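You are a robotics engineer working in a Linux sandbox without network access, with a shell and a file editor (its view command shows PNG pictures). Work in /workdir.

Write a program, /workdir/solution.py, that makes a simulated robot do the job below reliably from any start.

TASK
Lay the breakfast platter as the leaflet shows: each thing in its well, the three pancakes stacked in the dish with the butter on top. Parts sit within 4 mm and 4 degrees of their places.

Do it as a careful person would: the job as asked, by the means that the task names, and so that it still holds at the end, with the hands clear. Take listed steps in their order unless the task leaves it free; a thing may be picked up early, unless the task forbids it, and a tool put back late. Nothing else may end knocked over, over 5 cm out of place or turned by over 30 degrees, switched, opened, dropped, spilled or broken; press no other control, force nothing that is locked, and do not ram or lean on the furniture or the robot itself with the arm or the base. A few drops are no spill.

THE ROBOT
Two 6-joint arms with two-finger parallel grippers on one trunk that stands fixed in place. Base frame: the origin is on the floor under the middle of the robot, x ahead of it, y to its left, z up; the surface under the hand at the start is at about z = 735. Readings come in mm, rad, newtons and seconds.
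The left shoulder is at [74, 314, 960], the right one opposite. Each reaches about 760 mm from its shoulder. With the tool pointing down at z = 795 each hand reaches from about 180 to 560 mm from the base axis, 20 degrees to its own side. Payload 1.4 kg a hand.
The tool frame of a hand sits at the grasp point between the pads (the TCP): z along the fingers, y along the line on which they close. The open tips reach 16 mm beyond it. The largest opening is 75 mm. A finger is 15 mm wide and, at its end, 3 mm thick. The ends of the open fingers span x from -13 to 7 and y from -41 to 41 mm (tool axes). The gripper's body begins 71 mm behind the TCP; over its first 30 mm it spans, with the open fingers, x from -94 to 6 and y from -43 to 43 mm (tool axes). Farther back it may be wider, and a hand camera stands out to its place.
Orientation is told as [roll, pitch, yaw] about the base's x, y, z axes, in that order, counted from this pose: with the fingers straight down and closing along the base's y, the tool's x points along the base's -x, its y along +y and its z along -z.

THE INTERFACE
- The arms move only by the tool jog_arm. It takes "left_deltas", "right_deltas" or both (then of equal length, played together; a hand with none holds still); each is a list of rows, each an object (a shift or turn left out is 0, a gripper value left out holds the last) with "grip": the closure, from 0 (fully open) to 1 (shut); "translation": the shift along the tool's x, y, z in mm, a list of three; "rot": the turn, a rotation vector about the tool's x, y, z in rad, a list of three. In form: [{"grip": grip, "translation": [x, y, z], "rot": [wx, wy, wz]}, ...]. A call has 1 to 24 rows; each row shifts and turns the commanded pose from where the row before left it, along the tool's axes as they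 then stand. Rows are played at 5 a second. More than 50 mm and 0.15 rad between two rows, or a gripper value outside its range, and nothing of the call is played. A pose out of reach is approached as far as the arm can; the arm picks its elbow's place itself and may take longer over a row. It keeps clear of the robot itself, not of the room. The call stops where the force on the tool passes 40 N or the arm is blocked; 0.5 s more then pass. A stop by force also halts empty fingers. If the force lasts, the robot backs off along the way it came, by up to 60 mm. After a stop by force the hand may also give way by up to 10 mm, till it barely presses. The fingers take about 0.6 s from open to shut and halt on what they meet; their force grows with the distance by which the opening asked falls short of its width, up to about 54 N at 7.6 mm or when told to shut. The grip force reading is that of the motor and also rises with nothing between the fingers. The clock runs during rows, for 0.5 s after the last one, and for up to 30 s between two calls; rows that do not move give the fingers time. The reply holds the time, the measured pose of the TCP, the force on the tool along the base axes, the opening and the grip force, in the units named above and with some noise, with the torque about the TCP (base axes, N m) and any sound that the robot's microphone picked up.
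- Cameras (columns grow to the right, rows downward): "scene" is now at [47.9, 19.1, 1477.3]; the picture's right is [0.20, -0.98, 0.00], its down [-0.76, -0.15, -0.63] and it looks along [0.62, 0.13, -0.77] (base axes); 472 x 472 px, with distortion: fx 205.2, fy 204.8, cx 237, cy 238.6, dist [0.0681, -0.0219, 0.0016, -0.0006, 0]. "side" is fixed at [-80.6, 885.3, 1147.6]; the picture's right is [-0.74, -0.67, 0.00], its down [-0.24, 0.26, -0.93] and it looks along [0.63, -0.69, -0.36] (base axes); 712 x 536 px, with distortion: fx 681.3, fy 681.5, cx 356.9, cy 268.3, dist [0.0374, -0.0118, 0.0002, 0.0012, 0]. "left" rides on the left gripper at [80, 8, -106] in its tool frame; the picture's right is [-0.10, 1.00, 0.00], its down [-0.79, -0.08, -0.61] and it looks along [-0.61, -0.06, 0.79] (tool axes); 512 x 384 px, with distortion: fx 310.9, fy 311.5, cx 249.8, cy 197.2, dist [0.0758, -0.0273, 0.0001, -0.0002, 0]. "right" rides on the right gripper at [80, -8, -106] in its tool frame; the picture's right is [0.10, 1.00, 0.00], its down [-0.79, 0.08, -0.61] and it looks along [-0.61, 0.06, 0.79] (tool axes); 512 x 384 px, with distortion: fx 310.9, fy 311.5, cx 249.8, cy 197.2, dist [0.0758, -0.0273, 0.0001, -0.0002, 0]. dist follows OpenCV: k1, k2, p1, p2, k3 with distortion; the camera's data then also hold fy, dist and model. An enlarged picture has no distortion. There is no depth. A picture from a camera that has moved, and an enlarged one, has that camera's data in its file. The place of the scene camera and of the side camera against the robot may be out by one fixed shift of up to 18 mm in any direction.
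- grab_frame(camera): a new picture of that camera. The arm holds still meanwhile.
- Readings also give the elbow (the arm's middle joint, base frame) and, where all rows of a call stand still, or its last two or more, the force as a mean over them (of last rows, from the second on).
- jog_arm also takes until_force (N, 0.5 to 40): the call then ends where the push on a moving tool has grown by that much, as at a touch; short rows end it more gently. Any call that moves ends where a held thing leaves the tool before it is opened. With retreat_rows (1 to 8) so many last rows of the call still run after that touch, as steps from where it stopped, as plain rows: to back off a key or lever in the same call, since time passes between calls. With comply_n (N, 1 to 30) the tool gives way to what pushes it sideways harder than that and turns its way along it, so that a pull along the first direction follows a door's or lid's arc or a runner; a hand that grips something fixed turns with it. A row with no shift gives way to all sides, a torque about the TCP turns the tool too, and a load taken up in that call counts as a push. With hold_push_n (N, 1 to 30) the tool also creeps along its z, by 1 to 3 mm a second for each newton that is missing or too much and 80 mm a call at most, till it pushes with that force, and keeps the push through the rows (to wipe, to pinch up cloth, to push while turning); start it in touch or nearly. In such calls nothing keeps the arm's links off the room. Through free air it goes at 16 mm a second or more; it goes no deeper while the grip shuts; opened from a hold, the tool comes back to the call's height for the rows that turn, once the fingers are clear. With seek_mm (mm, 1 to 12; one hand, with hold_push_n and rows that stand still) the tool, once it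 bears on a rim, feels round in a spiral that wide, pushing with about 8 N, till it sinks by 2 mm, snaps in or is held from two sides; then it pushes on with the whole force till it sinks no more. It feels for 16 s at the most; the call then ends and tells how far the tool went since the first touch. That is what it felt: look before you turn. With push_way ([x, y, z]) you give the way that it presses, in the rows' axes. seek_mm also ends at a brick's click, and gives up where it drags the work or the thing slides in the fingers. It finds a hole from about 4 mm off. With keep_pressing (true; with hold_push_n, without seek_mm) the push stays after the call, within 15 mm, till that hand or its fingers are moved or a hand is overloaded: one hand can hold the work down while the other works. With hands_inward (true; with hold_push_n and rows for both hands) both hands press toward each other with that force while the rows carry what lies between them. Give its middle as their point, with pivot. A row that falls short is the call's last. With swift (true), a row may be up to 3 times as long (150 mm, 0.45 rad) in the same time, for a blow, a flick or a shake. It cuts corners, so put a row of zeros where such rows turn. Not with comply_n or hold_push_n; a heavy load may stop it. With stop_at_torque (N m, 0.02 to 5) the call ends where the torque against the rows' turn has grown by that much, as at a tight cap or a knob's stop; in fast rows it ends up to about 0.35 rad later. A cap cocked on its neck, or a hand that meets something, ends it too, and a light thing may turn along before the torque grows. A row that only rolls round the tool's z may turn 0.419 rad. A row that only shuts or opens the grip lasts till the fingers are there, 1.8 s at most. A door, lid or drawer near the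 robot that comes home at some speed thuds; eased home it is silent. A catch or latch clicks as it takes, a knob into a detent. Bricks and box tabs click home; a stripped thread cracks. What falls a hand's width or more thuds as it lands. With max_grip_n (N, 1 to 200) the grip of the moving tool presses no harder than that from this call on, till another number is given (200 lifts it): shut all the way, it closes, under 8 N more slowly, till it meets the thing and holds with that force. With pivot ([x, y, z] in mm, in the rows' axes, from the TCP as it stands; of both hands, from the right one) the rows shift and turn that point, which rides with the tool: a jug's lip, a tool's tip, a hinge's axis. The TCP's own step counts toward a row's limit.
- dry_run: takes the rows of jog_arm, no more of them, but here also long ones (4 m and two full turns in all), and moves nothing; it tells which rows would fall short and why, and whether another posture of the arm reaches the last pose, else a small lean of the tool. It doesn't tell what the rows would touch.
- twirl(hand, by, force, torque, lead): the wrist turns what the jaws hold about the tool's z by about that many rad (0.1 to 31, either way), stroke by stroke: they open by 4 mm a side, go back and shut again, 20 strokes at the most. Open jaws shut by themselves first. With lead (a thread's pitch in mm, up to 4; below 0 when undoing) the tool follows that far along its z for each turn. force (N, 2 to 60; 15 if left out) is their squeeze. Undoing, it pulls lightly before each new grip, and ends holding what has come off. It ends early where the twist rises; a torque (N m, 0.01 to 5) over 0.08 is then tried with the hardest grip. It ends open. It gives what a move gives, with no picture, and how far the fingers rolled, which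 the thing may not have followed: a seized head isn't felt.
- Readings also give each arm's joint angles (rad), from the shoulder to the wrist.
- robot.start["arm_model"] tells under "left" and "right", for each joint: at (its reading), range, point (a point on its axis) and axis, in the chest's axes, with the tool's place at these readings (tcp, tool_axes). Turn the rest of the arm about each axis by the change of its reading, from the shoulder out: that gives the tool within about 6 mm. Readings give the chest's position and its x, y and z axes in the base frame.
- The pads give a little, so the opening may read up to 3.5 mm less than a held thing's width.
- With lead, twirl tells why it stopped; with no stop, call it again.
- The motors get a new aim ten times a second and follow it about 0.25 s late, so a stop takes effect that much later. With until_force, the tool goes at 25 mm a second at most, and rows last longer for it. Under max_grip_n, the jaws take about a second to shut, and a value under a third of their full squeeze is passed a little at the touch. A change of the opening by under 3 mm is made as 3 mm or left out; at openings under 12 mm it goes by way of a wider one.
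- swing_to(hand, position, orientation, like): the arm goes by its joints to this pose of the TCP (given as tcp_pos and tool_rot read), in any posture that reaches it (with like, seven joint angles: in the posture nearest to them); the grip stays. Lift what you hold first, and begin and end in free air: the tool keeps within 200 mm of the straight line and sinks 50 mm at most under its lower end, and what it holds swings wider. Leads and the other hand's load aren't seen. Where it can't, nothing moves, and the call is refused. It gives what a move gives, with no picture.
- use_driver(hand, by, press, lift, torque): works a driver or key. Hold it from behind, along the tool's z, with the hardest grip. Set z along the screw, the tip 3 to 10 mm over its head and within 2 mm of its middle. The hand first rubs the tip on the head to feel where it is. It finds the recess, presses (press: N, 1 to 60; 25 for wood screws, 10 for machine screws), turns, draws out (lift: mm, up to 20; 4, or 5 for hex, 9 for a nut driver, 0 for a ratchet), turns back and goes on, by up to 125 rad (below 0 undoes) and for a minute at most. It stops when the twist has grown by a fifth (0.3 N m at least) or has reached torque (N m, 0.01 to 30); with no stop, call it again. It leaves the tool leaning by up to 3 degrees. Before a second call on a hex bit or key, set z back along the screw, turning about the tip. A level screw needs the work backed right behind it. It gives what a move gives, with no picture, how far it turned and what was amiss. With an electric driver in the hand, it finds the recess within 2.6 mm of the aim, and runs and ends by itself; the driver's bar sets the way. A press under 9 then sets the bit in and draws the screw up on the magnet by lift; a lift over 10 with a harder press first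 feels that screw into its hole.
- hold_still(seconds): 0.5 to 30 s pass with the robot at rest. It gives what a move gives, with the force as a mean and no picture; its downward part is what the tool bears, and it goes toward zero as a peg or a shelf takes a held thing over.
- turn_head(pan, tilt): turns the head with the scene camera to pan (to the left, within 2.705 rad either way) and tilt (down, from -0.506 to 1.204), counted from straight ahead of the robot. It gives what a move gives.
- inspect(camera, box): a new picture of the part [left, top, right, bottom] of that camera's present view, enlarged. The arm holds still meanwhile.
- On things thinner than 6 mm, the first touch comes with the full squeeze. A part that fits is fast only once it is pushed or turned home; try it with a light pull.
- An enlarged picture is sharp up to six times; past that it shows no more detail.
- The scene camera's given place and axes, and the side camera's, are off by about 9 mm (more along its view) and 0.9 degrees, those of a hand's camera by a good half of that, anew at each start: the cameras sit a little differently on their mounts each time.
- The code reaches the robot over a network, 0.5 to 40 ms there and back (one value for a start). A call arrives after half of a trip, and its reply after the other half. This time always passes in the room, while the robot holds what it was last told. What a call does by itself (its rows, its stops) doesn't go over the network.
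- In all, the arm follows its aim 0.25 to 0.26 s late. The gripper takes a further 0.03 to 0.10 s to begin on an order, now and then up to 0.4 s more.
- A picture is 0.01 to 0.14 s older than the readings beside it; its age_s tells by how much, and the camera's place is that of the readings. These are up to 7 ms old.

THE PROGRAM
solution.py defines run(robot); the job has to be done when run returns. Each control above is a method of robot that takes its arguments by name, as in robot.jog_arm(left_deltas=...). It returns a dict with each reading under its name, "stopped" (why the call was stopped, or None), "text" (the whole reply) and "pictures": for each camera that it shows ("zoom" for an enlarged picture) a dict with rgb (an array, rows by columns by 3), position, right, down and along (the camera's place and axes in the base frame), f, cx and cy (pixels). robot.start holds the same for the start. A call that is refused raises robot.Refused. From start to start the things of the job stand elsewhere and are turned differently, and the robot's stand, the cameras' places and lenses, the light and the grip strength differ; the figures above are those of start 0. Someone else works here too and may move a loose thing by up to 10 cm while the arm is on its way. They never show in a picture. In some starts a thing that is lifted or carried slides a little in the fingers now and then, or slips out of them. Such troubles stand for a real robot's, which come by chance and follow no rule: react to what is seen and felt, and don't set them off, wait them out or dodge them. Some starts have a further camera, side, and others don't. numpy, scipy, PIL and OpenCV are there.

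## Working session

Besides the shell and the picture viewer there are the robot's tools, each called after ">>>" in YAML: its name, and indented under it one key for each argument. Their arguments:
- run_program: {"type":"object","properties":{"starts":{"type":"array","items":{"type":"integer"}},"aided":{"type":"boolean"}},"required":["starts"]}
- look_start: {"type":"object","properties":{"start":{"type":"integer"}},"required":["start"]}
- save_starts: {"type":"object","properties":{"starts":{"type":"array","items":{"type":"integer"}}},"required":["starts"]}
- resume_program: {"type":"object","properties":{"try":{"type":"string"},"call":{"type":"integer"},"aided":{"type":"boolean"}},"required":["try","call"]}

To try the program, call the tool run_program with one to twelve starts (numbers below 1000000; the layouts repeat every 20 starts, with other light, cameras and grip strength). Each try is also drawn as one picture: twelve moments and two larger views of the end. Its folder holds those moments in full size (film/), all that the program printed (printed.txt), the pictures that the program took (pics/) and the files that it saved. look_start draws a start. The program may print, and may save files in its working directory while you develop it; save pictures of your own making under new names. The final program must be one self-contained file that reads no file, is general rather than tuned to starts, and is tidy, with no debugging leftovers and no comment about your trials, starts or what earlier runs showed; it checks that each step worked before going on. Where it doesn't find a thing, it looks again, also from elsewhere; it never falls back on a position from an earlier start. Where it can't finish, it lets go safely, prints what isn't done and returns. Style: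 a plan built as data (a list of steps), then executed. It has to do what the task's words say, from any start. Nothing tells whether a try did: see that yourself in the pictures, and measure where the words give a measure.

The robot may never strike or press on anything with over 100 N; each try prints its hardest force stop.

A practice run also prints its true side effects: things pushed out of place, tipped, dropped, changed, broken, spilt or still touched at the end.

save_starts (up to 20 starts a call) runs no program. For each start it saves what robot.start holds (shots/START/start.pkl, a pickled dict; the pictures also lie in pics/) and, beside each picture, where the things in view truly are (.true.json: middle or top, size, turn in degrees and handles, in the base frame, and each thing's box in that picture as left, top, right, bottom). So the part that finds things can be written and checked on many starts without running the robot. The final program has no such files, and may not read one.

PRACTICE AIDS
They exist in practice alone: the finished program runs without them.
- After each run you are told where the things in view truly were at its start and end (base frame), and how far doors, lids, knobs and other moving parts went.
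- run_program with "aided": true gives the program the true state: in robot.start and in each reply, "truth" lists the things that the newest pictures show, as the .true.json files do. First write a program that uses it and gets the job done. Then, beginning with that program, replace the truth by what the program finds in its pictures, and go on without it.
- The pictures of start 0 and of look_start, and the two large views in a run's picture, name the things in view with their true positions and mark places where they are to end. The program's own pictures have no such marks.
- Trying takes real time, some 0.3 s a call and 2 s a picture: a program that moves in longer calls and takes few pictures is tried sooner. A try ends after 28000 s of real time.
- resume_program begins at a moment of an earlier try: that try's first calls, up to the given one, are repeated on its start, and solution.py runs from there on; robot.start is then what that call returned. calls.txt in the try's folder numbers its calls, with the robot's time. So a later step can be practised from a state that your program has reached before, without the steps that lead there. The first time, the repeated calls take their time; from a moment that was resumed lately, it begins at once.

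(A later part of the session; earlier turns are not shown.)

```bash
cd /workdir/dev/src; wc -l *.py; cat j_arm.py
```

```text
   109 a_geometry.py
    77 b_shapes.py
    68 c_parts.py
   192 d_vision.py
    99 e_platter.py
   117 f_kinematics.py
   449 g_world.py
   115 h_hand.py
   223 i_planner.py
   222 j_arm.py
    38 k_plan.py
   521 l_job.py
  2230 total


# ---------------------------------------------------------------- moving an arm

FRICTION = np.array([.007, .0055, .012, .0135, .015, .0145])    # how far a moving joint trails its aim,
BURDEN = np.array([0, .0024, 0, 0, 0, 0])                       # how much more for each N m that it bears,
TAUT = np.array([.6, 0, 0, .25, .6, .6])                        # and the share of this that takes up its play at rest
RELUCTANCE = np.array([1.5, 1.2, 2., 1., .6, .7])               # against using each joint for a small correction
JOINT_SETS = np.array(list(product((0, 1), repeat=6)))
LIFTER = np.eye(6)[1]                                           # the joint that raises and lowers the whole arm


def reading(reply, hand):
    return pose(Rotation.from_euler('xyz', reply[hand + '_tool_rot']).as_matrix() @ DOWN, reply[hand + '_tcp_pos'])


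def closure(opening):
    return float(np.clip(1 - opening / FULL_OPENING, 0, 1))


class Arm:
    """One arm. All poses that it takes and gives are true poses in the world's frame."""

    def __init__(self, robot, hand):
        self.robot, self.hand = robot, hand
        self.command = reading(robot.start, hand)
        self.model = ArmModel(hand, inverse(self.command) @ View(robot.start['pictures'][hand], hand).told)
        self.offset = np.eye(4)         # a correction of the model that holds near the present pose
        self.in_step = True             # whether `command` is known to be the robot's own
        self.parked = False
        self.sag = np.zeros(6)          # how far the joints would rest from their aims if there were no friction
        self.way = np.zeros(6)          # the way in which each joint last moved
        self.load = self.held = None    # the thing in the hand, and its pose in the tool's frame
        self.load_width = 0.
        self.note(robot.start)

    def note(self, reply):
        self.reply, self.opening = reply, reply[self.hand + '_opening']
        self.joints = joints_for(self.hand, reading(reply, self.hand))[0]

    @property
    def aim(self):
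        return joints_for(self.hand, self.command)[0]

    @property
    def q(self):
        """The joint readings, less the twist that the motors' effort puts into them."""
        return self.joints + self.model.bend(self.joints, self.aim - self.joints) - self.model.bend(self.joints)

    @property
    def tool(self):
        return self.offset @ self.model.tool(self.joints, self.aim - self.joints)

    def near(self, T, angle, distance):
        return angle_between(self.tool, T) < angle and np.linalg.norm((T - self.tool)[:2, 3]) < distance

    # -- talking to the robot

    def jog(self, rows, **options):
        """Play rows; tell whether they were all in reach."""
        self.parked = False
        self.note(self.robot.jog_arm(**{self.hand + '_deltas': rows}, **options))
        stopped, text = self.reply['stopped'], self.reply['text']
        if self.load is not None and (self.opening < self.load_width / 2 - 2 or 'left the tool' in text):
            self.load.pose = self.tool @ self.held
            self.load.lose()
            self.load = self.held = None
            stopped = stopped or 'it lost its load'
        if self.reply['stopped'] or 'out of reach' in text:
            self.command, self.in_step = reading(self.reply, self.hand), bool(self.reply['stopped'])
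            self.get_in_step()
        if stopped or 'leant on' in text:
            raise Trouble(f'the {self.hand} arm stopped: {stopped or "it touched something"}')
        return 'out of reach' not in text

    def get_in_step(self):
        """Give the robot a fresh command, as its own is unknown after a row that fell short."""
        if not self.in_step:
            T = forward(self.hand, self.joints + self.sag)
            try:
                self.note(self.robot.swing_to(
                    hand=self.hand, position=T[:3, 3].tolist(), like=self.reply[self.hand + '_joint angles'],
                    orientation=Rotation.from_matrix(T[:3, :3] @ DOWN).as_euler('xyz').tolist()))
                self.command, self.in_step = T, True
            except self.robot.Refused:
                pass

    def play(self, aims, grip=None):
        """Give the motors one aim after another, a row for each unless the step is too long for one."""
        aims, reached = list(aims), True
        while aims:
            rows = []
            while aims and len(rows) < 24:
                step, change = inverse(self.command) @ forward(self.hand, aims[0]), aims[0] - self.aim
                parts = int(max(np.linalg.norm(step[:3, 3]) / 40, np.linalg.norm(turn_of(step)) / .12, np.abs(change).max() / .2)) + 1
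                T = forward(self.hand, self.aim + change / parts if parts > 1 else aims.pop(0))
                step, self.command = inverse(self.command) @ T, T
                rows.append({'translation': step[:3, 3].tolist(), 'rot': turn_of(step).tolist()})
            if grip is not None:
                rows[0]['grip'], grip = grip, None
            reached = self.jog(rows)
        return reached

    # -- allowing for friction

    def lead(self, q, way):
        """How far the aims have to lead joints at q to move each one its way, or to leave it be."""
        return self.sag + np.where(way, way, TAUT * self.way) * (FRICTION + BURDEN * np.abs(gravity_torque(self.hand, q)))

    def drive(self, path, ways, grip=None):
        """Move the joints along a path, then ease off until friction holds them; tell whether it was all in reach."""
        aims = [q + self.lead(q, way) for q, way in zip(path, ways)]
        self.way = np.where(ways[-1], ways[-1], self.way)
        reached = self.play(aims + aims[-1:] * 2 + [path[-1] + self.lead(path[-1], np.zeros(6))], grip)
        self.get_in_step()
        return reached

    def learn_sag(self, change):
        self.sag = np.clip(self.sag + change, -.06, .06)

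    def follow(self, legs, pace=30., grip=None):
        """Go along legs of tool poses, at about `pace` mm a row."""
        path, ways = [self.q], [np.zeros(6)]
        for leg in legs:
            q = self.model.readings_for(inverse(self.offset) @ leg)
            length = np.maximum(np.linalg.norm(np.diff(leg[:, :3, 3], axis=0), axis=1), 270 * np.abs(np.diff(q, axis=0)).max(1))
            run = np.r_[0, np.cumsum(length)]
            if run[-1] < 1:
                continue
            at = np.linspace(0, run[-1], int(run[-1] / pace) + 2)
            q = np.stack([np.interp(at, run, column) for column in q.T], 1)
            for here, step in zip(q, np.gradient(q, axis=0)):
                path.append(here)
                ways.append(np.where(np.abs(step) > .0015, np.sign(step), ways[-1]))
        if self.drive(path[1:] or path, ways[1:] or ways, grip):
            self.learn_sag(.6 * (path[-1] - self.q) * np.abs(ways[-1]))

    def travel(self, T, room, opening=None, margin=16):
        """Go to a pose by way of free air, opening the fingers to a given width on the way."""
        self.offset = np.eye(4)
        load = None if self.load is None else apply(self.held, self.load.shape.points[:200])
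        legs = way_over(self.model, room, self.tool, within_reach(self.model, T), max(self.opening, opening or 0), load, margin)
        self.follow(legs, 36 if load is None else 28, None if opening is None else closure(opening))

    def go_straight(self, T, grip=None):
        start = self.tool
        step = twist_between(start, T, start[:3, 3])
        path = np.array([twisted(start, s * step, start[:3, 3]) for s in np.linspace(0, 1, 6)])
        self.follow([within_reach(self.model, path)], 10, grip)

    def rise(self, by):
        self.go_straight(shifted(self.tool, by * way_out(self.tool)))

    def miss(self, T, point):
        return twist_between(self.tool, T, apply(self.tool, point))

    def jacobian(self, point):
        """How each joint moves and turns a point in the tool's frame."""
        tool, pivots, axes = chain(self.hand, self.q)
        return np.c_[np.cross(axes, apply(tool, point) - pivots), axes].T

    def correction(self, T, point, leeway, reluctance):
        """Joint steps toward T. No joint goes just where it is told, so as few are used as will do."""
        J, miss = self.jacobian(point) / leeway[:, None], self.miss(T, point) / leeway
        used = J.T * JOINT_SETS[..., None]
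        steps = np.linalg.solve(used @ used.transpose(0, 2, 1) + 200 * np.eye(6), used @ miss[:, None])[..., 0]
        return steps[(((miss - steps @ J.T) ** 2 + 200 * steps ** 2).sum(1) + JOINT_SETS @ reluctance).argmin()]

    def settle(self, T, point, leeway, tries, hover=None):
        """Edge the tool toward T until a point in the tool's frame is near enough; return what that point still lacks.

        With `hover`, a least and a greatest height, stay that far short of T, so that the lifting joint alone can do the rest.
        """
        for attempt in range(tries + 1):
            step = self.correction(T, point, leeway * (1 + attempt / 14), RELUCTANCE - (3 * LIFTER if hover else 0))
            lack, lift = self.miss(T, point)[:3], self.jacobian(point)[:3, 1]
            if hover:
                lack -= lift * lack[2] / lift[2]
                step[1] = 0 if hover[0] < -lift[2] * step[1] < hover[1] else step[1] + np.mean(hover) / lift[2]
            goal, way = self.q + step, np.sign(step)
            if attempt == tries or not step.any() or not self.drive([goal] * 2, [way] * 2):
                break
            stuck = (goal - self.q) * way > np.abs(step) - .0012
            self.learn_sag(.5 * (goal - self.q) * np.abs(way) + .3 * stuck * (self.lead(goal, way) - self.sag) * np.abs(way))
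        log('settle', attempt, bool(hover), self.miss(T, point)[2])
        return lack

    def set_down(self, T, point):
        """Go the last few mm down to T, pressing gently on whatever comes first; return what the point still lacks."""
        lack = self.miss(T, point)[:3]
        for extra in (1.5, 3.5, 5):
            before, step = lack[2], LIFTER * (lack[2] - extra) / self.jacobian(point)[2, 1]
            self.drive([self.q + share * step for share in (.1, .4, .7, 1)], [LIFTER] * 4)
            lack = self.miss(T, point)[:3]
            if lack[2] > -1.2 or (extra > 1.5 and lack[2] < before + 1):
                break
        return lack

    # -- fingers and camera

    def shut(self, force):
        """Close the fingers until they stand still."""
        self.jog([{'grip': 1.}, {}], max_grip_n=force)
        for _ in range(4):
            before = self.opening
            self.jog([{}])
            if before - self.opening < .6:
                break
        self.load_width = self.opening

    def open(self, width):
        self.load = self.held = None
        self.jog([{'grip': closure(width)}, {}])

    def look(self):
        view = View(self.robot.grab_frame(camera=self.hand)['pictures'][self.hand], self.hand)
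        view.pose = self.tool @ self.model.mount()
        view.blockers = [apply(self.tool, hand_triangles(self.opening))]
        view.slack = .3
        if self.load is not None:
            self.load.pose = self.tool @ self.held
        return view
```

```bash
cd /workdir/dev/src; cat k_plan.py l_job.py
```

```text
# ---------------------------------------------------------------- the plan

@dataclass(eq=False)
class Step:
    """Put a thing of this kind over the middle of a well or slot."""
    kind: str
    well: str
    height: float = 0.          # of its bottom above the well's floor
    sinks: float = 0.           # how far it goes into a close fit
    let_go: float = 0.          # how far above its place it is let go; below zero, it is pressed home
    attitude: np.ndarray = field(default_factory=lambda: np.eye(3))
    thing: Thing = None

    @property
    def seat(self):
        """The thing's place in the platter's frame."""
        x, y = {**ROUND_WELLS, **SLOTS}[self.well][:2]
        return pose(self.attitude, (x, y, self.height - WELL_DEPTH - (SHAPES[self.kind].vertices @ self.attitude[2]).min()))


PLAN = [
    Step('dish', 'dish', sinks=WELL_DEPTH, let_go=-.5),
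    Step('pancake', 'dish', 6),
    Step('pancake', 'dish', 30),
    Step('pancake', 'dish', 54),
    Step('butter', 'dish', 77.7),
    Step('egg cup', 'egg cup', sinks=WELL_DEPTH, let_go=-.5),
    Step('cruet', 'cruet', sinks=WELL_DEPTH, let_go=-.5),
    Step('pot', 'pot', sinks=WELL_DEPTH, let_go=-.5),
    Step('egg', 'egg cup', 28.2, let_go=-1.5),
    Step('lid', 'pot', 33.8, sinks=6, let_go=-.5),
    Step('cup', 'cup', sinks=WELL_DEPTH, let_go=-.5, attitude=rot_z(-np.pi / 2)),
    Step('napkin', 'napkin', sinks=2, attitude=rot_y(np.pi / 2)),
    Step('spoon', 'spoon', sinks=3, let_go=2),
    Step('fork', 'fork', sinks=3, let_go=2),
]


# ---------------------------------------------------------------- doing the job

HEAD_TILT = 1.05
SEARCH_ORDER = ('dish', 'cup', 'napkin', 'pot', 'lid', 'egg cup', 'pancake', 'butter', 'spoon', 'fork', 'cruet', 'egg')
ROUNDS, TRIES = 3, 7
# Where to try for a close fit, in mm along and across the fingers' pads; the first and the last are dead on.
PECKS = np.array([(0, 0), (1.7, 0), (-1.7, 0), (.8, 1.5), (-.8, -1.5), (-.8, 1.5), (.8, -1.5), (0, 0)])
PADS = np.array([0, 0, 8.])


def log(*a): pass


class Job:
    def __init__(self, robot):
        self.robot, self.world, self.head = robot, None, np.eye(4)
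        self.arms = {hand: Arm(robot, hand) for hand in SIDES}
        self.models = {hand: arm.model for hand, arm in self.arms.items()}
        self.steps = [replace(step) for step in PLAN]

    # -- getting ready

    def park(self, arm):
        if not arm.parked:
            side = SIDES[arm.hand]
            T = arm.model.base() @ pose(rot_z(.9 * side) @ DOWN, (220, 540 * side, 980))
            if self.world is None:
                arm.follow([crossing(arm.model, arm.tool, T, False)])
            else:
                arm.travel(T, Room(self.world), margin=25)
            arm.parked = True

    def use(self, hand):
        """Hand out an arm, with the other one out of its way."""
        self.park(next(arm for arm in self.arms.values() if arm.hand != hand))
        return self.arms[hand]

    def overview(self):
        """The whole table in one sharp picture from the head."""
        for arm in self.arms.values():
            self.park(arm)
        lens = self.robot.start['pictures']['scene']
        size = int(.62 * lens['f'])
        corners = [(int(lens['cx'] + i * (size - 4)), int(lens['cy'] + .42 * lens['f'] - j * (size - 4)))
                   for j in (1, 1.6) for i in (-1.5, -.5, .5)]
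        view = mosaic([View(self.robot.inspect(camera='scene', box=[u, v, u + size, v + size])['pictures']['zoom'], 'scene')
                       for u, v in corners])
        view.pose, view.slack = self.head @ view.told, 1.5
        return view

    def prepare(self):
        self.robot.turn_head(pan=0., tilt=HEAD_TILT)
        for _ in range(3):
            view = self.overview()
            fit = fit_platter(view, search_platter(view, pose(p=(430, 0, PLATTER_TOP)), 200, 15 * DEG), (6, 4, 3, 2, 1.5, 1, 1))
            if fit.match[0] > .7:
                break
        else:
            raise Trouble('the platter is not to be seen')
        centre = view.on_plane(view.project(fit.pose[:3, 3]), PLATTER_TOP)
        self.world = world = World(pose(rot_z(heading(fit.pose)), centre))
        self.head = world.platter @ inverse(fit.pose)
        view.pose = self.head @ view.told
        world.slab.pose = shifted(world.slab.pose, view.pose[:3, 3] - view.told[:3, 3])
        world.wood['scene'] = wood_tone(view, world.platter)
        world.find_boards(view)
        world.find_leaflet(view)
        world.things = sorted((Thing(step.kind) for step in self.steps), key=lambda thing: SEARCH_ORDER.index(thing.kind))
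        for thing in world.things:
            self.spot(thing, view)
        world.find_clutter(view)
        for hand in SIDES:
            self.calibrate(self.use(hand))
        world.slab.pose = pose(p=SLAB_CENTRE + np.mean([model.values[0, :3] for model in self.models.values()], 0))

    def calibrate(self, arm, count=10):
        """Learn the arm's errors from pictures of the platter, taken in postures as unlike as can be."""
        world, room = self.world, Room(self.world)
        spots = apply(world.platter, np.array([(0., 0, 0), (-40, 90, 0), (-40, -90, 0), (40, 90, 0), (40, -90, 0)]))
        options = [viewpoints(arm.model, room, spot, 265, tilts((0, 1), (18, 6), (36, 10)), 45) for spot in spots]
        T, q, cost = (np.concatenate(column) for column in zip(*options))
        q, novelty, waiting, tones = q * (2, 1.5, 1, 1, 1.5, .7), 2 - cost + T[:, 2, 2] * -.1, [], []
        for _ in range(count + 6):
            chosen = novelty.argmax()
            novelty = np.minimum(novelty, np.linalg.norm(q - q[chosen], axis=1) - .3 * cost)
            novelty[chosen] = -np.inf
            arm.travel(T[chosen], room, FULL_OPENING, 45)
            waiting.append((arm.look(), arm.joints, arm.aim - arm.joints))
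            for sighting in waiting[::-1]:
                view, joints, drive = sighting
                view.pose = arm.model.tool(joints, drive) @ arm.model.mount()
                view.blockers = []
                fit = fit_platter(view, search_platter(view, world.platter, 60, 9 * DEG), (8, 6, 5, 4, 3, 2, 1.5, 1, .7))
                if fit.match[0] < .75 or fit.sight[0] < .2:
                    break
                waiting.pop()
                tones.append(wood_tone(view, fit.pose))
                log('cal', arm.hand, fit.pose[:3, 3] - world.platter[:3, 3])
                lever = np.eye(6)
                lever[:3, 3:] = np.cross(np.eye(3), view.pose[:3, 3] - fit.pose[:3, 3])
                arm.model.learn(joints, drive, world.platter @ inverse(fit.pose) @ view.pose, lever.T @ fit.information @ lever)
            if len(tones) >= count:
                break
        if len(tones) < 5:
            raise Trouble(f'the {arm.hand} camera does not make out the platter')
        world.wood[arm.hand] = np.median(tones, 0)

    # -- finding and measuring

    def spot(self, thing, view):
        """Search a picture for a lost thing."""
        world = self.world
        world.mark_wells(view)
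        fit = world.search(thing, view)
        if fit is not None and fit.grade > .3:
            fit = world.refine(thing, fit.pose, [view])
        log('spot', thing.kind, fit)
        if fit is not None and fit.grade > FOUND:
            view.slack = 2.
            thing.pose, thing.views = fit.pose, [view]
        return thing.pose is not None

    def survey(self):
        """See from the head whether all is where it is thought to be; look closer at what is not, and search for what is lost."""
        world, view = self.world, self.overview()
        fit = self.platter_in(view)
        if fit is not None:
            self.follow_platter(fit.pose)
            view.pose = world.platter @ inverse(fit.pose) @ view.pose
        world.mark_wells(view)
        for thing in sorted(world.others(), key=lambda thing: -thing.pose[2, 3]):
            if not world.confirms(thing, view):
                with suppress(Trouble):
                    self.measure(thing, self.look_at(thing.pose[:3, 3], 210, thing))
        for thing in world.things:
            if thing.pose is None:
                self.spot(thing, view)

    def find(self, thing):
        """Look for a lost thing from the head, then with the hands' cameras, nearest to where it last was first."""
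        self.survey()
        x, y = self.world.platter[:2, 3]
        spots = [np.array([max(x + dx, 200), y + dy, BOARD_TOP]) for dx in (-170, 10, 170) for dy in range(-450, 451, 180)]
        origin = np.array([0, y + 400 * (1 if thing.kind in LEFT_KINDS else -1), 0]) if thing.last_seen is None else thing.last_seen
        for spot in sorted(spots + [origin] * (thing.last_seen is not None), key=lambda spot: np.linalg.norm((spot - origin)[:2])):
            if thing.pose is None:
                with suppress(Trouble):
                    self.spot(thing, self.look_at(np.r_[spot[:2], BOARD_TOP], 300))
        if thing.pose is None:
            thing.mirages = []
            raise Hopeless(f'the {thing.kind} is nowhere to be seen')

    def look_at(self, point, distance, thing=None, unlike=()):
        """A hand's picture of a point or a thing: from above, or from a direction unlike those of some earlier pictures."""
        world, room, best = self.world, Room(self.world), (np.inf,)
        leans = np.array(tilts((0, 1), (15, 6), (30, 10), (45, 12), (58, 14)))
        ways = leans[:, :, 2]
        costs = 3 * (np.max([(ways @ unit(view.pose[:3, 3] - point)) ** 2 for view in unlike], 0) if unlike else 1 - ways[:, 2])
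        if thing is not None:
            surface = apply(thing.pose, thing.shape.points[:60])
            costs += [-6 * unhidden(eye, surface, world.hiding(eye, point, thing.shape.radius, thing)).mean() for eye in point + distance * ways]
        for hand, arm in self.arms.items():
            T, _, cost = viewpoints(arm.model, room, point, distance, leans)
            cost += .6 * arm.parked + costs[(((T @ arm.model.mount())[:, :3, 3] - point) @ ways.T).argmax(1)]
            if len(cost) and cost.min() < best[0]:
                best = (cost.min(), hand, T[cost.argmin()])
        if not np.isfinite(best[0]):
            raise Trouble('no camera can get there')
        arm = self.use(best[1])
        arm.travel(best[2], room, FULL_OPENING)
        view = arm.look()
        self.anchor(arm, view)
        return view

    def platter_in(self, view):
        """The fit of the platter in a picture; None if too little of it shows."""
        world, reaches = self.world, (5, 4, 3, 2, 1.5, 1, .7)
        hiding = view.blockers + [thing.triangles() for thing in world.others() if world.on_platter(thing.pose, 60)]
        if view.sees(apply(world.platter, PLATTER_EDGES[0]), hiding).sum() < 30:
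            return None
        fit = fit_platter(view, world.platter, reaches, hiding, lambda T: pull_toward(T, world.platter, 2.5, .25 * DEG))
        if fit.match[0] > .55:
            return fit
        start = search_platter(view, world.platter, 110, 21 * DEG)
        other = fit_platter(view, start, reaches, view.blockers, lambda T: pull_toward(T, start, 3, .6 * DEG))
        log('platter?', fit.match, other.match, (other.pose - world.platter)[:3, 3])
        return other if other.match[0] > .7 else None

    def follow_platter(self, T):
        change = twist_between(self.world.platter, T, T[:3, 3])
        log('anchor', change[:3], change[3:] / DEG)
        if np.linalg.norm(change[:2]) > 5 or abs(change[5]) > 1.2 * DEG:
            self.world.move_platter(T)

    def anchor(self, arm, view):
        """Where a hand's picture shows the platter, let that correct the hand's pose, or the platter's if it has moved."""
        fit = self.platter_in(view)
        if fit is not None:
            self.follow_platter(fit.pose)
            correction = self.world.platter @ inverse(fit.pose)
            arm.offset, view.pose = correction @ arm.offset, correction @ view.pose
            view.blockers = [apply(correction, triangles) for triangles in view.blockers]
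            if arm.load is not None:
                arm.load.pose = arm.tool @ arm.held

    def measure(self, thing, view):
        """Bring a thing's pose up to date with a hand's picture of it."""
        world = self.world
        world.mark_wells(view)
        fit = world.locate(thing, view)
        if fit.grade < .4:
            log('missing', thing, fit)
            if [earlier.camera for earlier in thing.views] == ['scene']:
                thing.mirages.append(thing.pose[:3, 3])
            thing.lose()
            raise Trouble(f'the {thing.kind} is not where it was')
        views = thing.views[-2:] + [view]
        joint = world.refine(thing, fit.pose, views)
        if len(views) > 1 and (joint.match[-1] < fit.match[0] - .15 or min(joint.match) < .4):
            views = [view]
            joint = world.refine(thing, fit.pose, views)
        log('measure', thing, joint)
        view.slack = 1.5
        thing.pose, thing.views = joint.pose, views

    def study(self, egg):
        """One picture does not tell which way an egg points: take more, from other sides."""
        for _ in range(3):
            if sum(view.camera != 'scene' for view in egg.views) < 3:
                self.measure(egg, self.look_at(egg.pose[:3, 3], 190, egg, egg.views))

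    def measure_held(self, arm, view):
        """Measure how the load sits in the fingers."""
        world, thing, tool, expected = self.world, arm.load, arm.tool, arm.load.pose
        pads, axes = apply(tool, PADS), tool[:3, :3]
        shape = thing.shape.squeezed(arm.held[1, :3], min((arm.opening + 1) / 56, 1)) if thing.kind in SQUASH else thing.shape
        world.mark_wells(view)

        def fit_from(start, give=1.):
            def prior(T):
                leeway = np.array([1.5 * give, .8, .8 * give, DEG, 2.5 * DEG * give, DEG])
                weights, lever = np.kron(np.eye(2), axes.T) / leeway[:, None], np.eye(6)
                lever[:3, 3:] = np.cross(np.eye(3), T[:3, 3] - pads)
                return weights @ lever, weights @ twist_between(T, start, pads)
            return world.fit(thing, start, [view], (4, 3, 2, 1.5, 1, 1), prior, shape, fussy=.15)
        fit = fit_from(expected)
        if fit.grade < LIKELY:
            slips = [np.r_[axes @ (x, 0, 0) - z * UP, axes[:, 1] * a * DEG] for x in (-5, 0, 5) for z in (0, 6) for a in (-24, -12, 0, 12, 24)]
            other = best_of(fit_from(twisted(expected, slip, pads), 2.) for slip in slips)
            fit = other if other.merit > fit.merit + .15 and other.grade > .6 else fit
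        change = twist_between(expected, fit.pose, pads)
        log('held', thing, fit, change[:3] @ axes, change[3:] @ axes / DEG)
        if fit.grade > .3:
            thing.pose, arm.held = fit.pose, inverse(tool) @ fit.pose

    # -- moving things

    def below(self, step):
        """The step whose thing this step's thing rests on, if any."""
        earlier = [other for other in self.steps[:self.steps.index(step)] if other.well == step.well]
        return earlier[-1] if earlier else None

    def place_of(self, step):
        return self.world.platter @ step.seat

    def goal(self, step):
        """Where to let go: what goes into or onto another thing follows that thing's small offset."""
        T, below = shifted(self.place_of(step), step.let_go * UP), self.below(step)
        if below is not None:
            share = .5 if step.well == 'dish' else 1.
            T = shifted(T, share * (below.thing.pose - self.place_of(below))[:3, 3] * (1, 1, 0))
        return T

    def error(self, step):
        """How far a step's thing is from its place: a shift in mm and a turn in degrees."""
        T, place = step.thing.pose, self.place_of(step)
        if step.kind in ('napkin', 'pancake'):
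            angle = np.arccos(min(abs(T[:3, 2] @ place[:3, 2]), 1))
        else:
            angle = angle_between(T, place @ symmetries(step.kind, 360)).min()
        return (T - place)[:3, 3], angle / DEG

    def done(self, step):
        if step.thing is None or step.thing.pose is None:
            return False
        shift, angle = self.error(step)
        return np.linalg.norm(shift) < 3.2 and angle < 3.2

    def hover(self, arm, T, room, least, opening):
        """A pose above T at which the hand is clear of everything."""
        for height in range(least, 200, 10):
            above = within_reach(arm.model, shifted(T, height * way_out(T)))
            if room.hand_gap(arm.hand, posture(arm.model, above)[0], above, opening, 6) > 10:
                break
        return above

    def approach(self, thing, step):
        """Plan a move, and look at its thing from over the grasp until the plan stands; None if no move is needed after all."""
        world, ready = self.world, None
        for _ in range(5):
            if thing.kind == 'egg':
                self.study(thing)
            if thing is step.thing and self.done(step):
                return None
            move = plan_move(world, self.models, thing, self.goal(step) if thing is step.thing else None, ready)
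            arm, T = self.use(move.hand), thing.pose @ move.grasp
            if ready and ready[0] == move.hand and arm.near(T, .3, 30):
                return move
            room = Room(world)
            arm.travel(self.hover(arm, T, room, 55, FULL_OPENING), room, FULL_OPENING)
            view, ready = arm.look(), (move.hand, arm.tool)
            if world.on_platter(thing.pose):
                self.anchor(arm, view)
            self.measure(thing, view)
        raise Trouble(f'no steady view of the {thing.kind}')

    def pick(self, thing, move):
        """Close the fingers on a thing and lift it; return the tool's pose at the grasp."""
        world, arm, T = self.world, self.arms[move.hand], thing.pose @ move.grasp
        room, q = Room(world, thing), posture(arm.model, T)[0]
        choices = [(min(move.width + spare, FULL_OPENING), margin) for spare, margin in ((22, 6), (18, 3), (13, 2), (9, 2))]
        opening = next((width for width, margin in choices if room.hand_gap(arm.hand, q, T, width, margin) > .8), move.width + 7)
        world.failures.append((arm.hand, T))
        above = self.hover(arm, T, Room(world), 20, opening)
        arm.go_straight(above, closure(opening))
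        arm.settle(above, PADS, 1.5, 5, tries=3)
        arm.go_straight(shifted(T, 2 * way_out(T)))
        miss = arm.settle(T, PADS, 1.1, 1.1, 1.5 * DEG, 6)
        if np.linalg.norm(miss) > 5:
            raise Trouble(f'the fingers did not get down around the {thing.kind}')
        arm.shut(GRASPS[thing.kind].force)
        log('pick', thing.kind, move.hand, move.cost, move.final, 'tilt', np.arccos(-T[2, 2]) / DEG, 'open', opening, 'miss', miss, 'opening', arm.opening, arm.reply[arm.hand + '_finger_force'])
        thing.views = []
        if not -SQUASH.get(thing.kind, 5.5) < arm.opening - move.width < 6:
            raise Trouble(f'the fingers did not close on the {thing.kind} as expected')
        off, T = inverse(arm.tool) @ T, arm.tool
        arm.load, arm.held = thing, pose(rot_y(turn_of(off)[1]), off[:3, 3] * (1, 0, 1)) @ move.held
        arm.rise(25)
        world.failures.pop()
        return T

    def release_pose(self, arm, target, room, steady):
        """The tool's pose that brings the load to a target, or to just above it.

        The load is turned as suits the arm best, and if `steady`, as little as may be.
        """
        T = target @ symmetries(arm.load.kind, 72) @ inverse(arm.held)
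        T = np.concatenate([shifted(T, lift * UP) for lift in (0, 1.5, 3, 5)])
        cost = strain(arm.model, T, arm.opening, room) + 1.5 * (T[:, 2, 3] - T[0, 2, 3])
        cost += steady * np.minimum(4 * angle_between(arm.tool, T), 2)
        if not np.isfinite(cost).any():
            raise Trouble(f'the {arm.load.kind} cannot be put there the way it is held')
        return T[cost.argmin()]

    def deliver(self, arm, target, step=None):
        """Carry the load to a resting place or to a step's goal, measure how it hangs over that, and set it down."""
        looks, sinks = 0, step.sinks if step else 0
        for _ in range(7):
            room = Room(self.world, arm.load)
            T = self.release_pose(arm, self.goal(step) if step else target, room, looks > 0)
            if not (looks and arm.near(T, .2, 20)):
                arm.travel(shifted(T, 32 * UP), room)
                looks = 1
            elif looks == 1 and step:
                arm.go_straight(shifted(T, (sinks + 8) * UP))
                looks = 2
            else:
                return self.lower(arm, T, sinks)
            view = arm.look()
            self.anchor(arm, view)
            self.measure_held(arm, view)
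        raise Trouble(f'the {arm.load.kind} does not stay put in the fingers')

    def lower(self, arm, T, sinks):
        """Lower the load until the tool is at T; if it stays on the rim of a close fit, lift it and try beside that."""
        load = apply(T @ arm.held, arm.load.shape.vertices)
        foot = apply(inverse(T), np.r_[(T @ arm.held)[:2, 3], load[:, 2].min()])
        across = unit(T[:3, 1] * (1, 1, 0))
        twist = DEG * (1 if arm.load.shape.radius > 60 else 1.6)
        self.world.failures.append((arm.hand, T))
        if arm.miss(T, foot)[2] < -sinks - 14:
            arm.go_straight(shifted(T, (sinks + 7) * UP))
        for x, y in PECKS:
            aim = shifted(T, x * np.cross(across, UP) + y * across)
            miss = arm.settle(shifted(aim, (sinks + 3.5) * UP), foot, .6, 1.3, twist)
            if np.linalg.norm(miss) > 6:
                raise Trouble(f'the {arm.load.kind} does not get over its place')
            log('above', miss)
            miss = arm.set_down(aim, foot)
            log('down', miss)
            if miss[2] > -3 or sinks < WELL_DEPTH:
                break
        self.world.failures.pop()
        arm.relax()

    def put(self, move, step, origin, grasp):
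        """Set the load down as planned; failing that, back where it came from. Then let go and see where it is."""
        arm, thing = self.arms[move.hand], self.arms[move.hand].load
        for target, goal_of in ((move.target, step if move.final else None), (origin, None)):
            try:
                self.deliver(arm, target, goal_of)
                break
            except Trouble as trouble:
                if arm.load is None:
                    raise
                print(f'{step.kind}: {trouble}')
                self.world.failures.append((arm.hand, grasp))
                arm.rise(20)
        else:
            arm.travel(shifted(grasp, 25 * UP), Room(self.world, thing))
            arm.go_straight(grasp)
        self.let_go(arm)
        view = arm.look()
        self.anchor(arm, view)
        self.measure(thing, view)
        if thing.kind == 'egg':
            self.study(thing)

    def let_go(self, arm):
        """Open the fingers as far as there is room, and take the hand up and away."""
        thing, T, width = arm.load, arm.tool, max(arm.opening, GRASPS[arm.load.kind].width.min())
        thing.pose, room = T @ arm.held, Room(self.world, thing)
        spare = next((spare for spare in (16, 12, 8) if room.hand_gap(arm.hand, arm.q, shifted(T, 3 * UP), width + spare, 3) > .8), 6)
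        arm.open(width + spare)
        log('opened', spare, (arm.tool - T)[:3, 3])
        arm.go_straight(self.hover(arm, T, Room(self.world), 70 if thing.shape.radius > 60 else 55, FULL_OPENING))
        arm.open(FULL_OPENING)

    def in_the_way(self, step):
        """The topmost thing, if any, that lies on this step's thing or on its place."""
        supports = [other.thing for other in self.steps[:self.steps.index(step)] if other.well == step.well]
        thing, found = step.thing, []
        for T, level in ((thing.pose, thing.pose[2, 3]), (self.place_of(step), 0)):
            covered = np.zeros(GRID.shape[0] * GRID.shape[1], bool)
            covered[cells(apply(T, thing.shape.points))] = True
            found += [other for other in self.world.others(thing) if other not in supports
                      and other.pose[2, 3] > level and covered[cells(other.points())].sum() > 120]
        return max(found, key=lambda other: other.pose[2, 3], default=None)

    def assign(self, step):
        """Give a step the nearest thing of its kind that no earlier step has."""
        taken, place = [other.thing for other in self.steps[:self.steps.index(step)]], self.place_of(step)
        free = [thing for thing in self.world.things if thing.kind == step.kind and thing not in taken]
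        step.thing = min(free, key=lambda thing: np.inf if thing.pose is None else np.linalg.norm((thing.pose - place)[:3, 3]))
        step.thing.seat = step.seat

    def carry_out(self, step):
        """Work on a step until its thing is measured to be in its place."""
        below = self.below(step)
        for _ in range(TRIES):
            self.assign(step)
            if self.done(step) or (below is not None and not self.done(below)):
                return
            try:
                if step.thing.pose is None:
                    self.find(step.thing)
                    continue
                thing = self.in_the_way(step) or step.thing
                move = self.approach(thing, step)
                if move is not None:
                    origin = thing.pose
                    self.put(move, step, origin, self.pick(thing, move))
                log('error', step.kind, *self.error(step))
            except Trouble as trouble:
                print(f'{step.kind}: {trouble}')
                self.recover()
                if isinstance(trouble, Hopeless):
                    return

    def recover(self):
        """Free the hands and bring them into open air; a load is first lowered onto what is under it."""
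        for arm in self.arms.values():
            if not arm.parked:
                with suppress(Trouble):
                    if arm.load is not None:
                        thing, bottom = arm.load, apply(arm.tool @ arm.held, arm.load.shape.points)
                        arm.go_straight(shifted(arm.tool, -max(Room(self.world, thing).gap(bottom, 0), 0) * UP))
                        thing.pose = arm.tool @ arm.held
                with suppress(Trouble):
                    arm.open(min(arm.opening + 14, FULL_OPENING))
                    arm.rise(60)

    def lay(self):
        """Go through the plan, and again if a look at the whole shows that something is amiss."""
        for _ in range(ROUNDS):
            for step in self.steps:
                self.carry_out(step)
            with suppress(Trouble):
                self.survey()
            if all(self.done(step) for step in self.steps):
                break

    def finish(self):
        self.recover()
        for arm in self.arms.values():
            with suppress(Trouble):
                self.park(arm)
        undone = [step.kind for step in self.steps if not self.done(step)]
        print('Not in its place: ' + ', '.join(undone) if undone else 'The platter is laid.')


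SQUASH = {'pancake': 12}      # how far soft food gives between the pads
LEFT_KINDS = ('dish', 'pancake', 'butter', 'egg cup', 'egg')


def symmetries(kind, steps):
    """Turns about a thing's own axis that make no difference to the job."""
    count = len(GRASPS[kind].poses)
    return pose(rot_z(around(steps if count > 4 else count)))


def run(robot):
    job = Job(robot)
    try:
        job.prepare()
        job.lay()
    except (Trouble, robot.Refused) as trouble:
        print(f'Giving up: {trouble}')
    job.finish()
```

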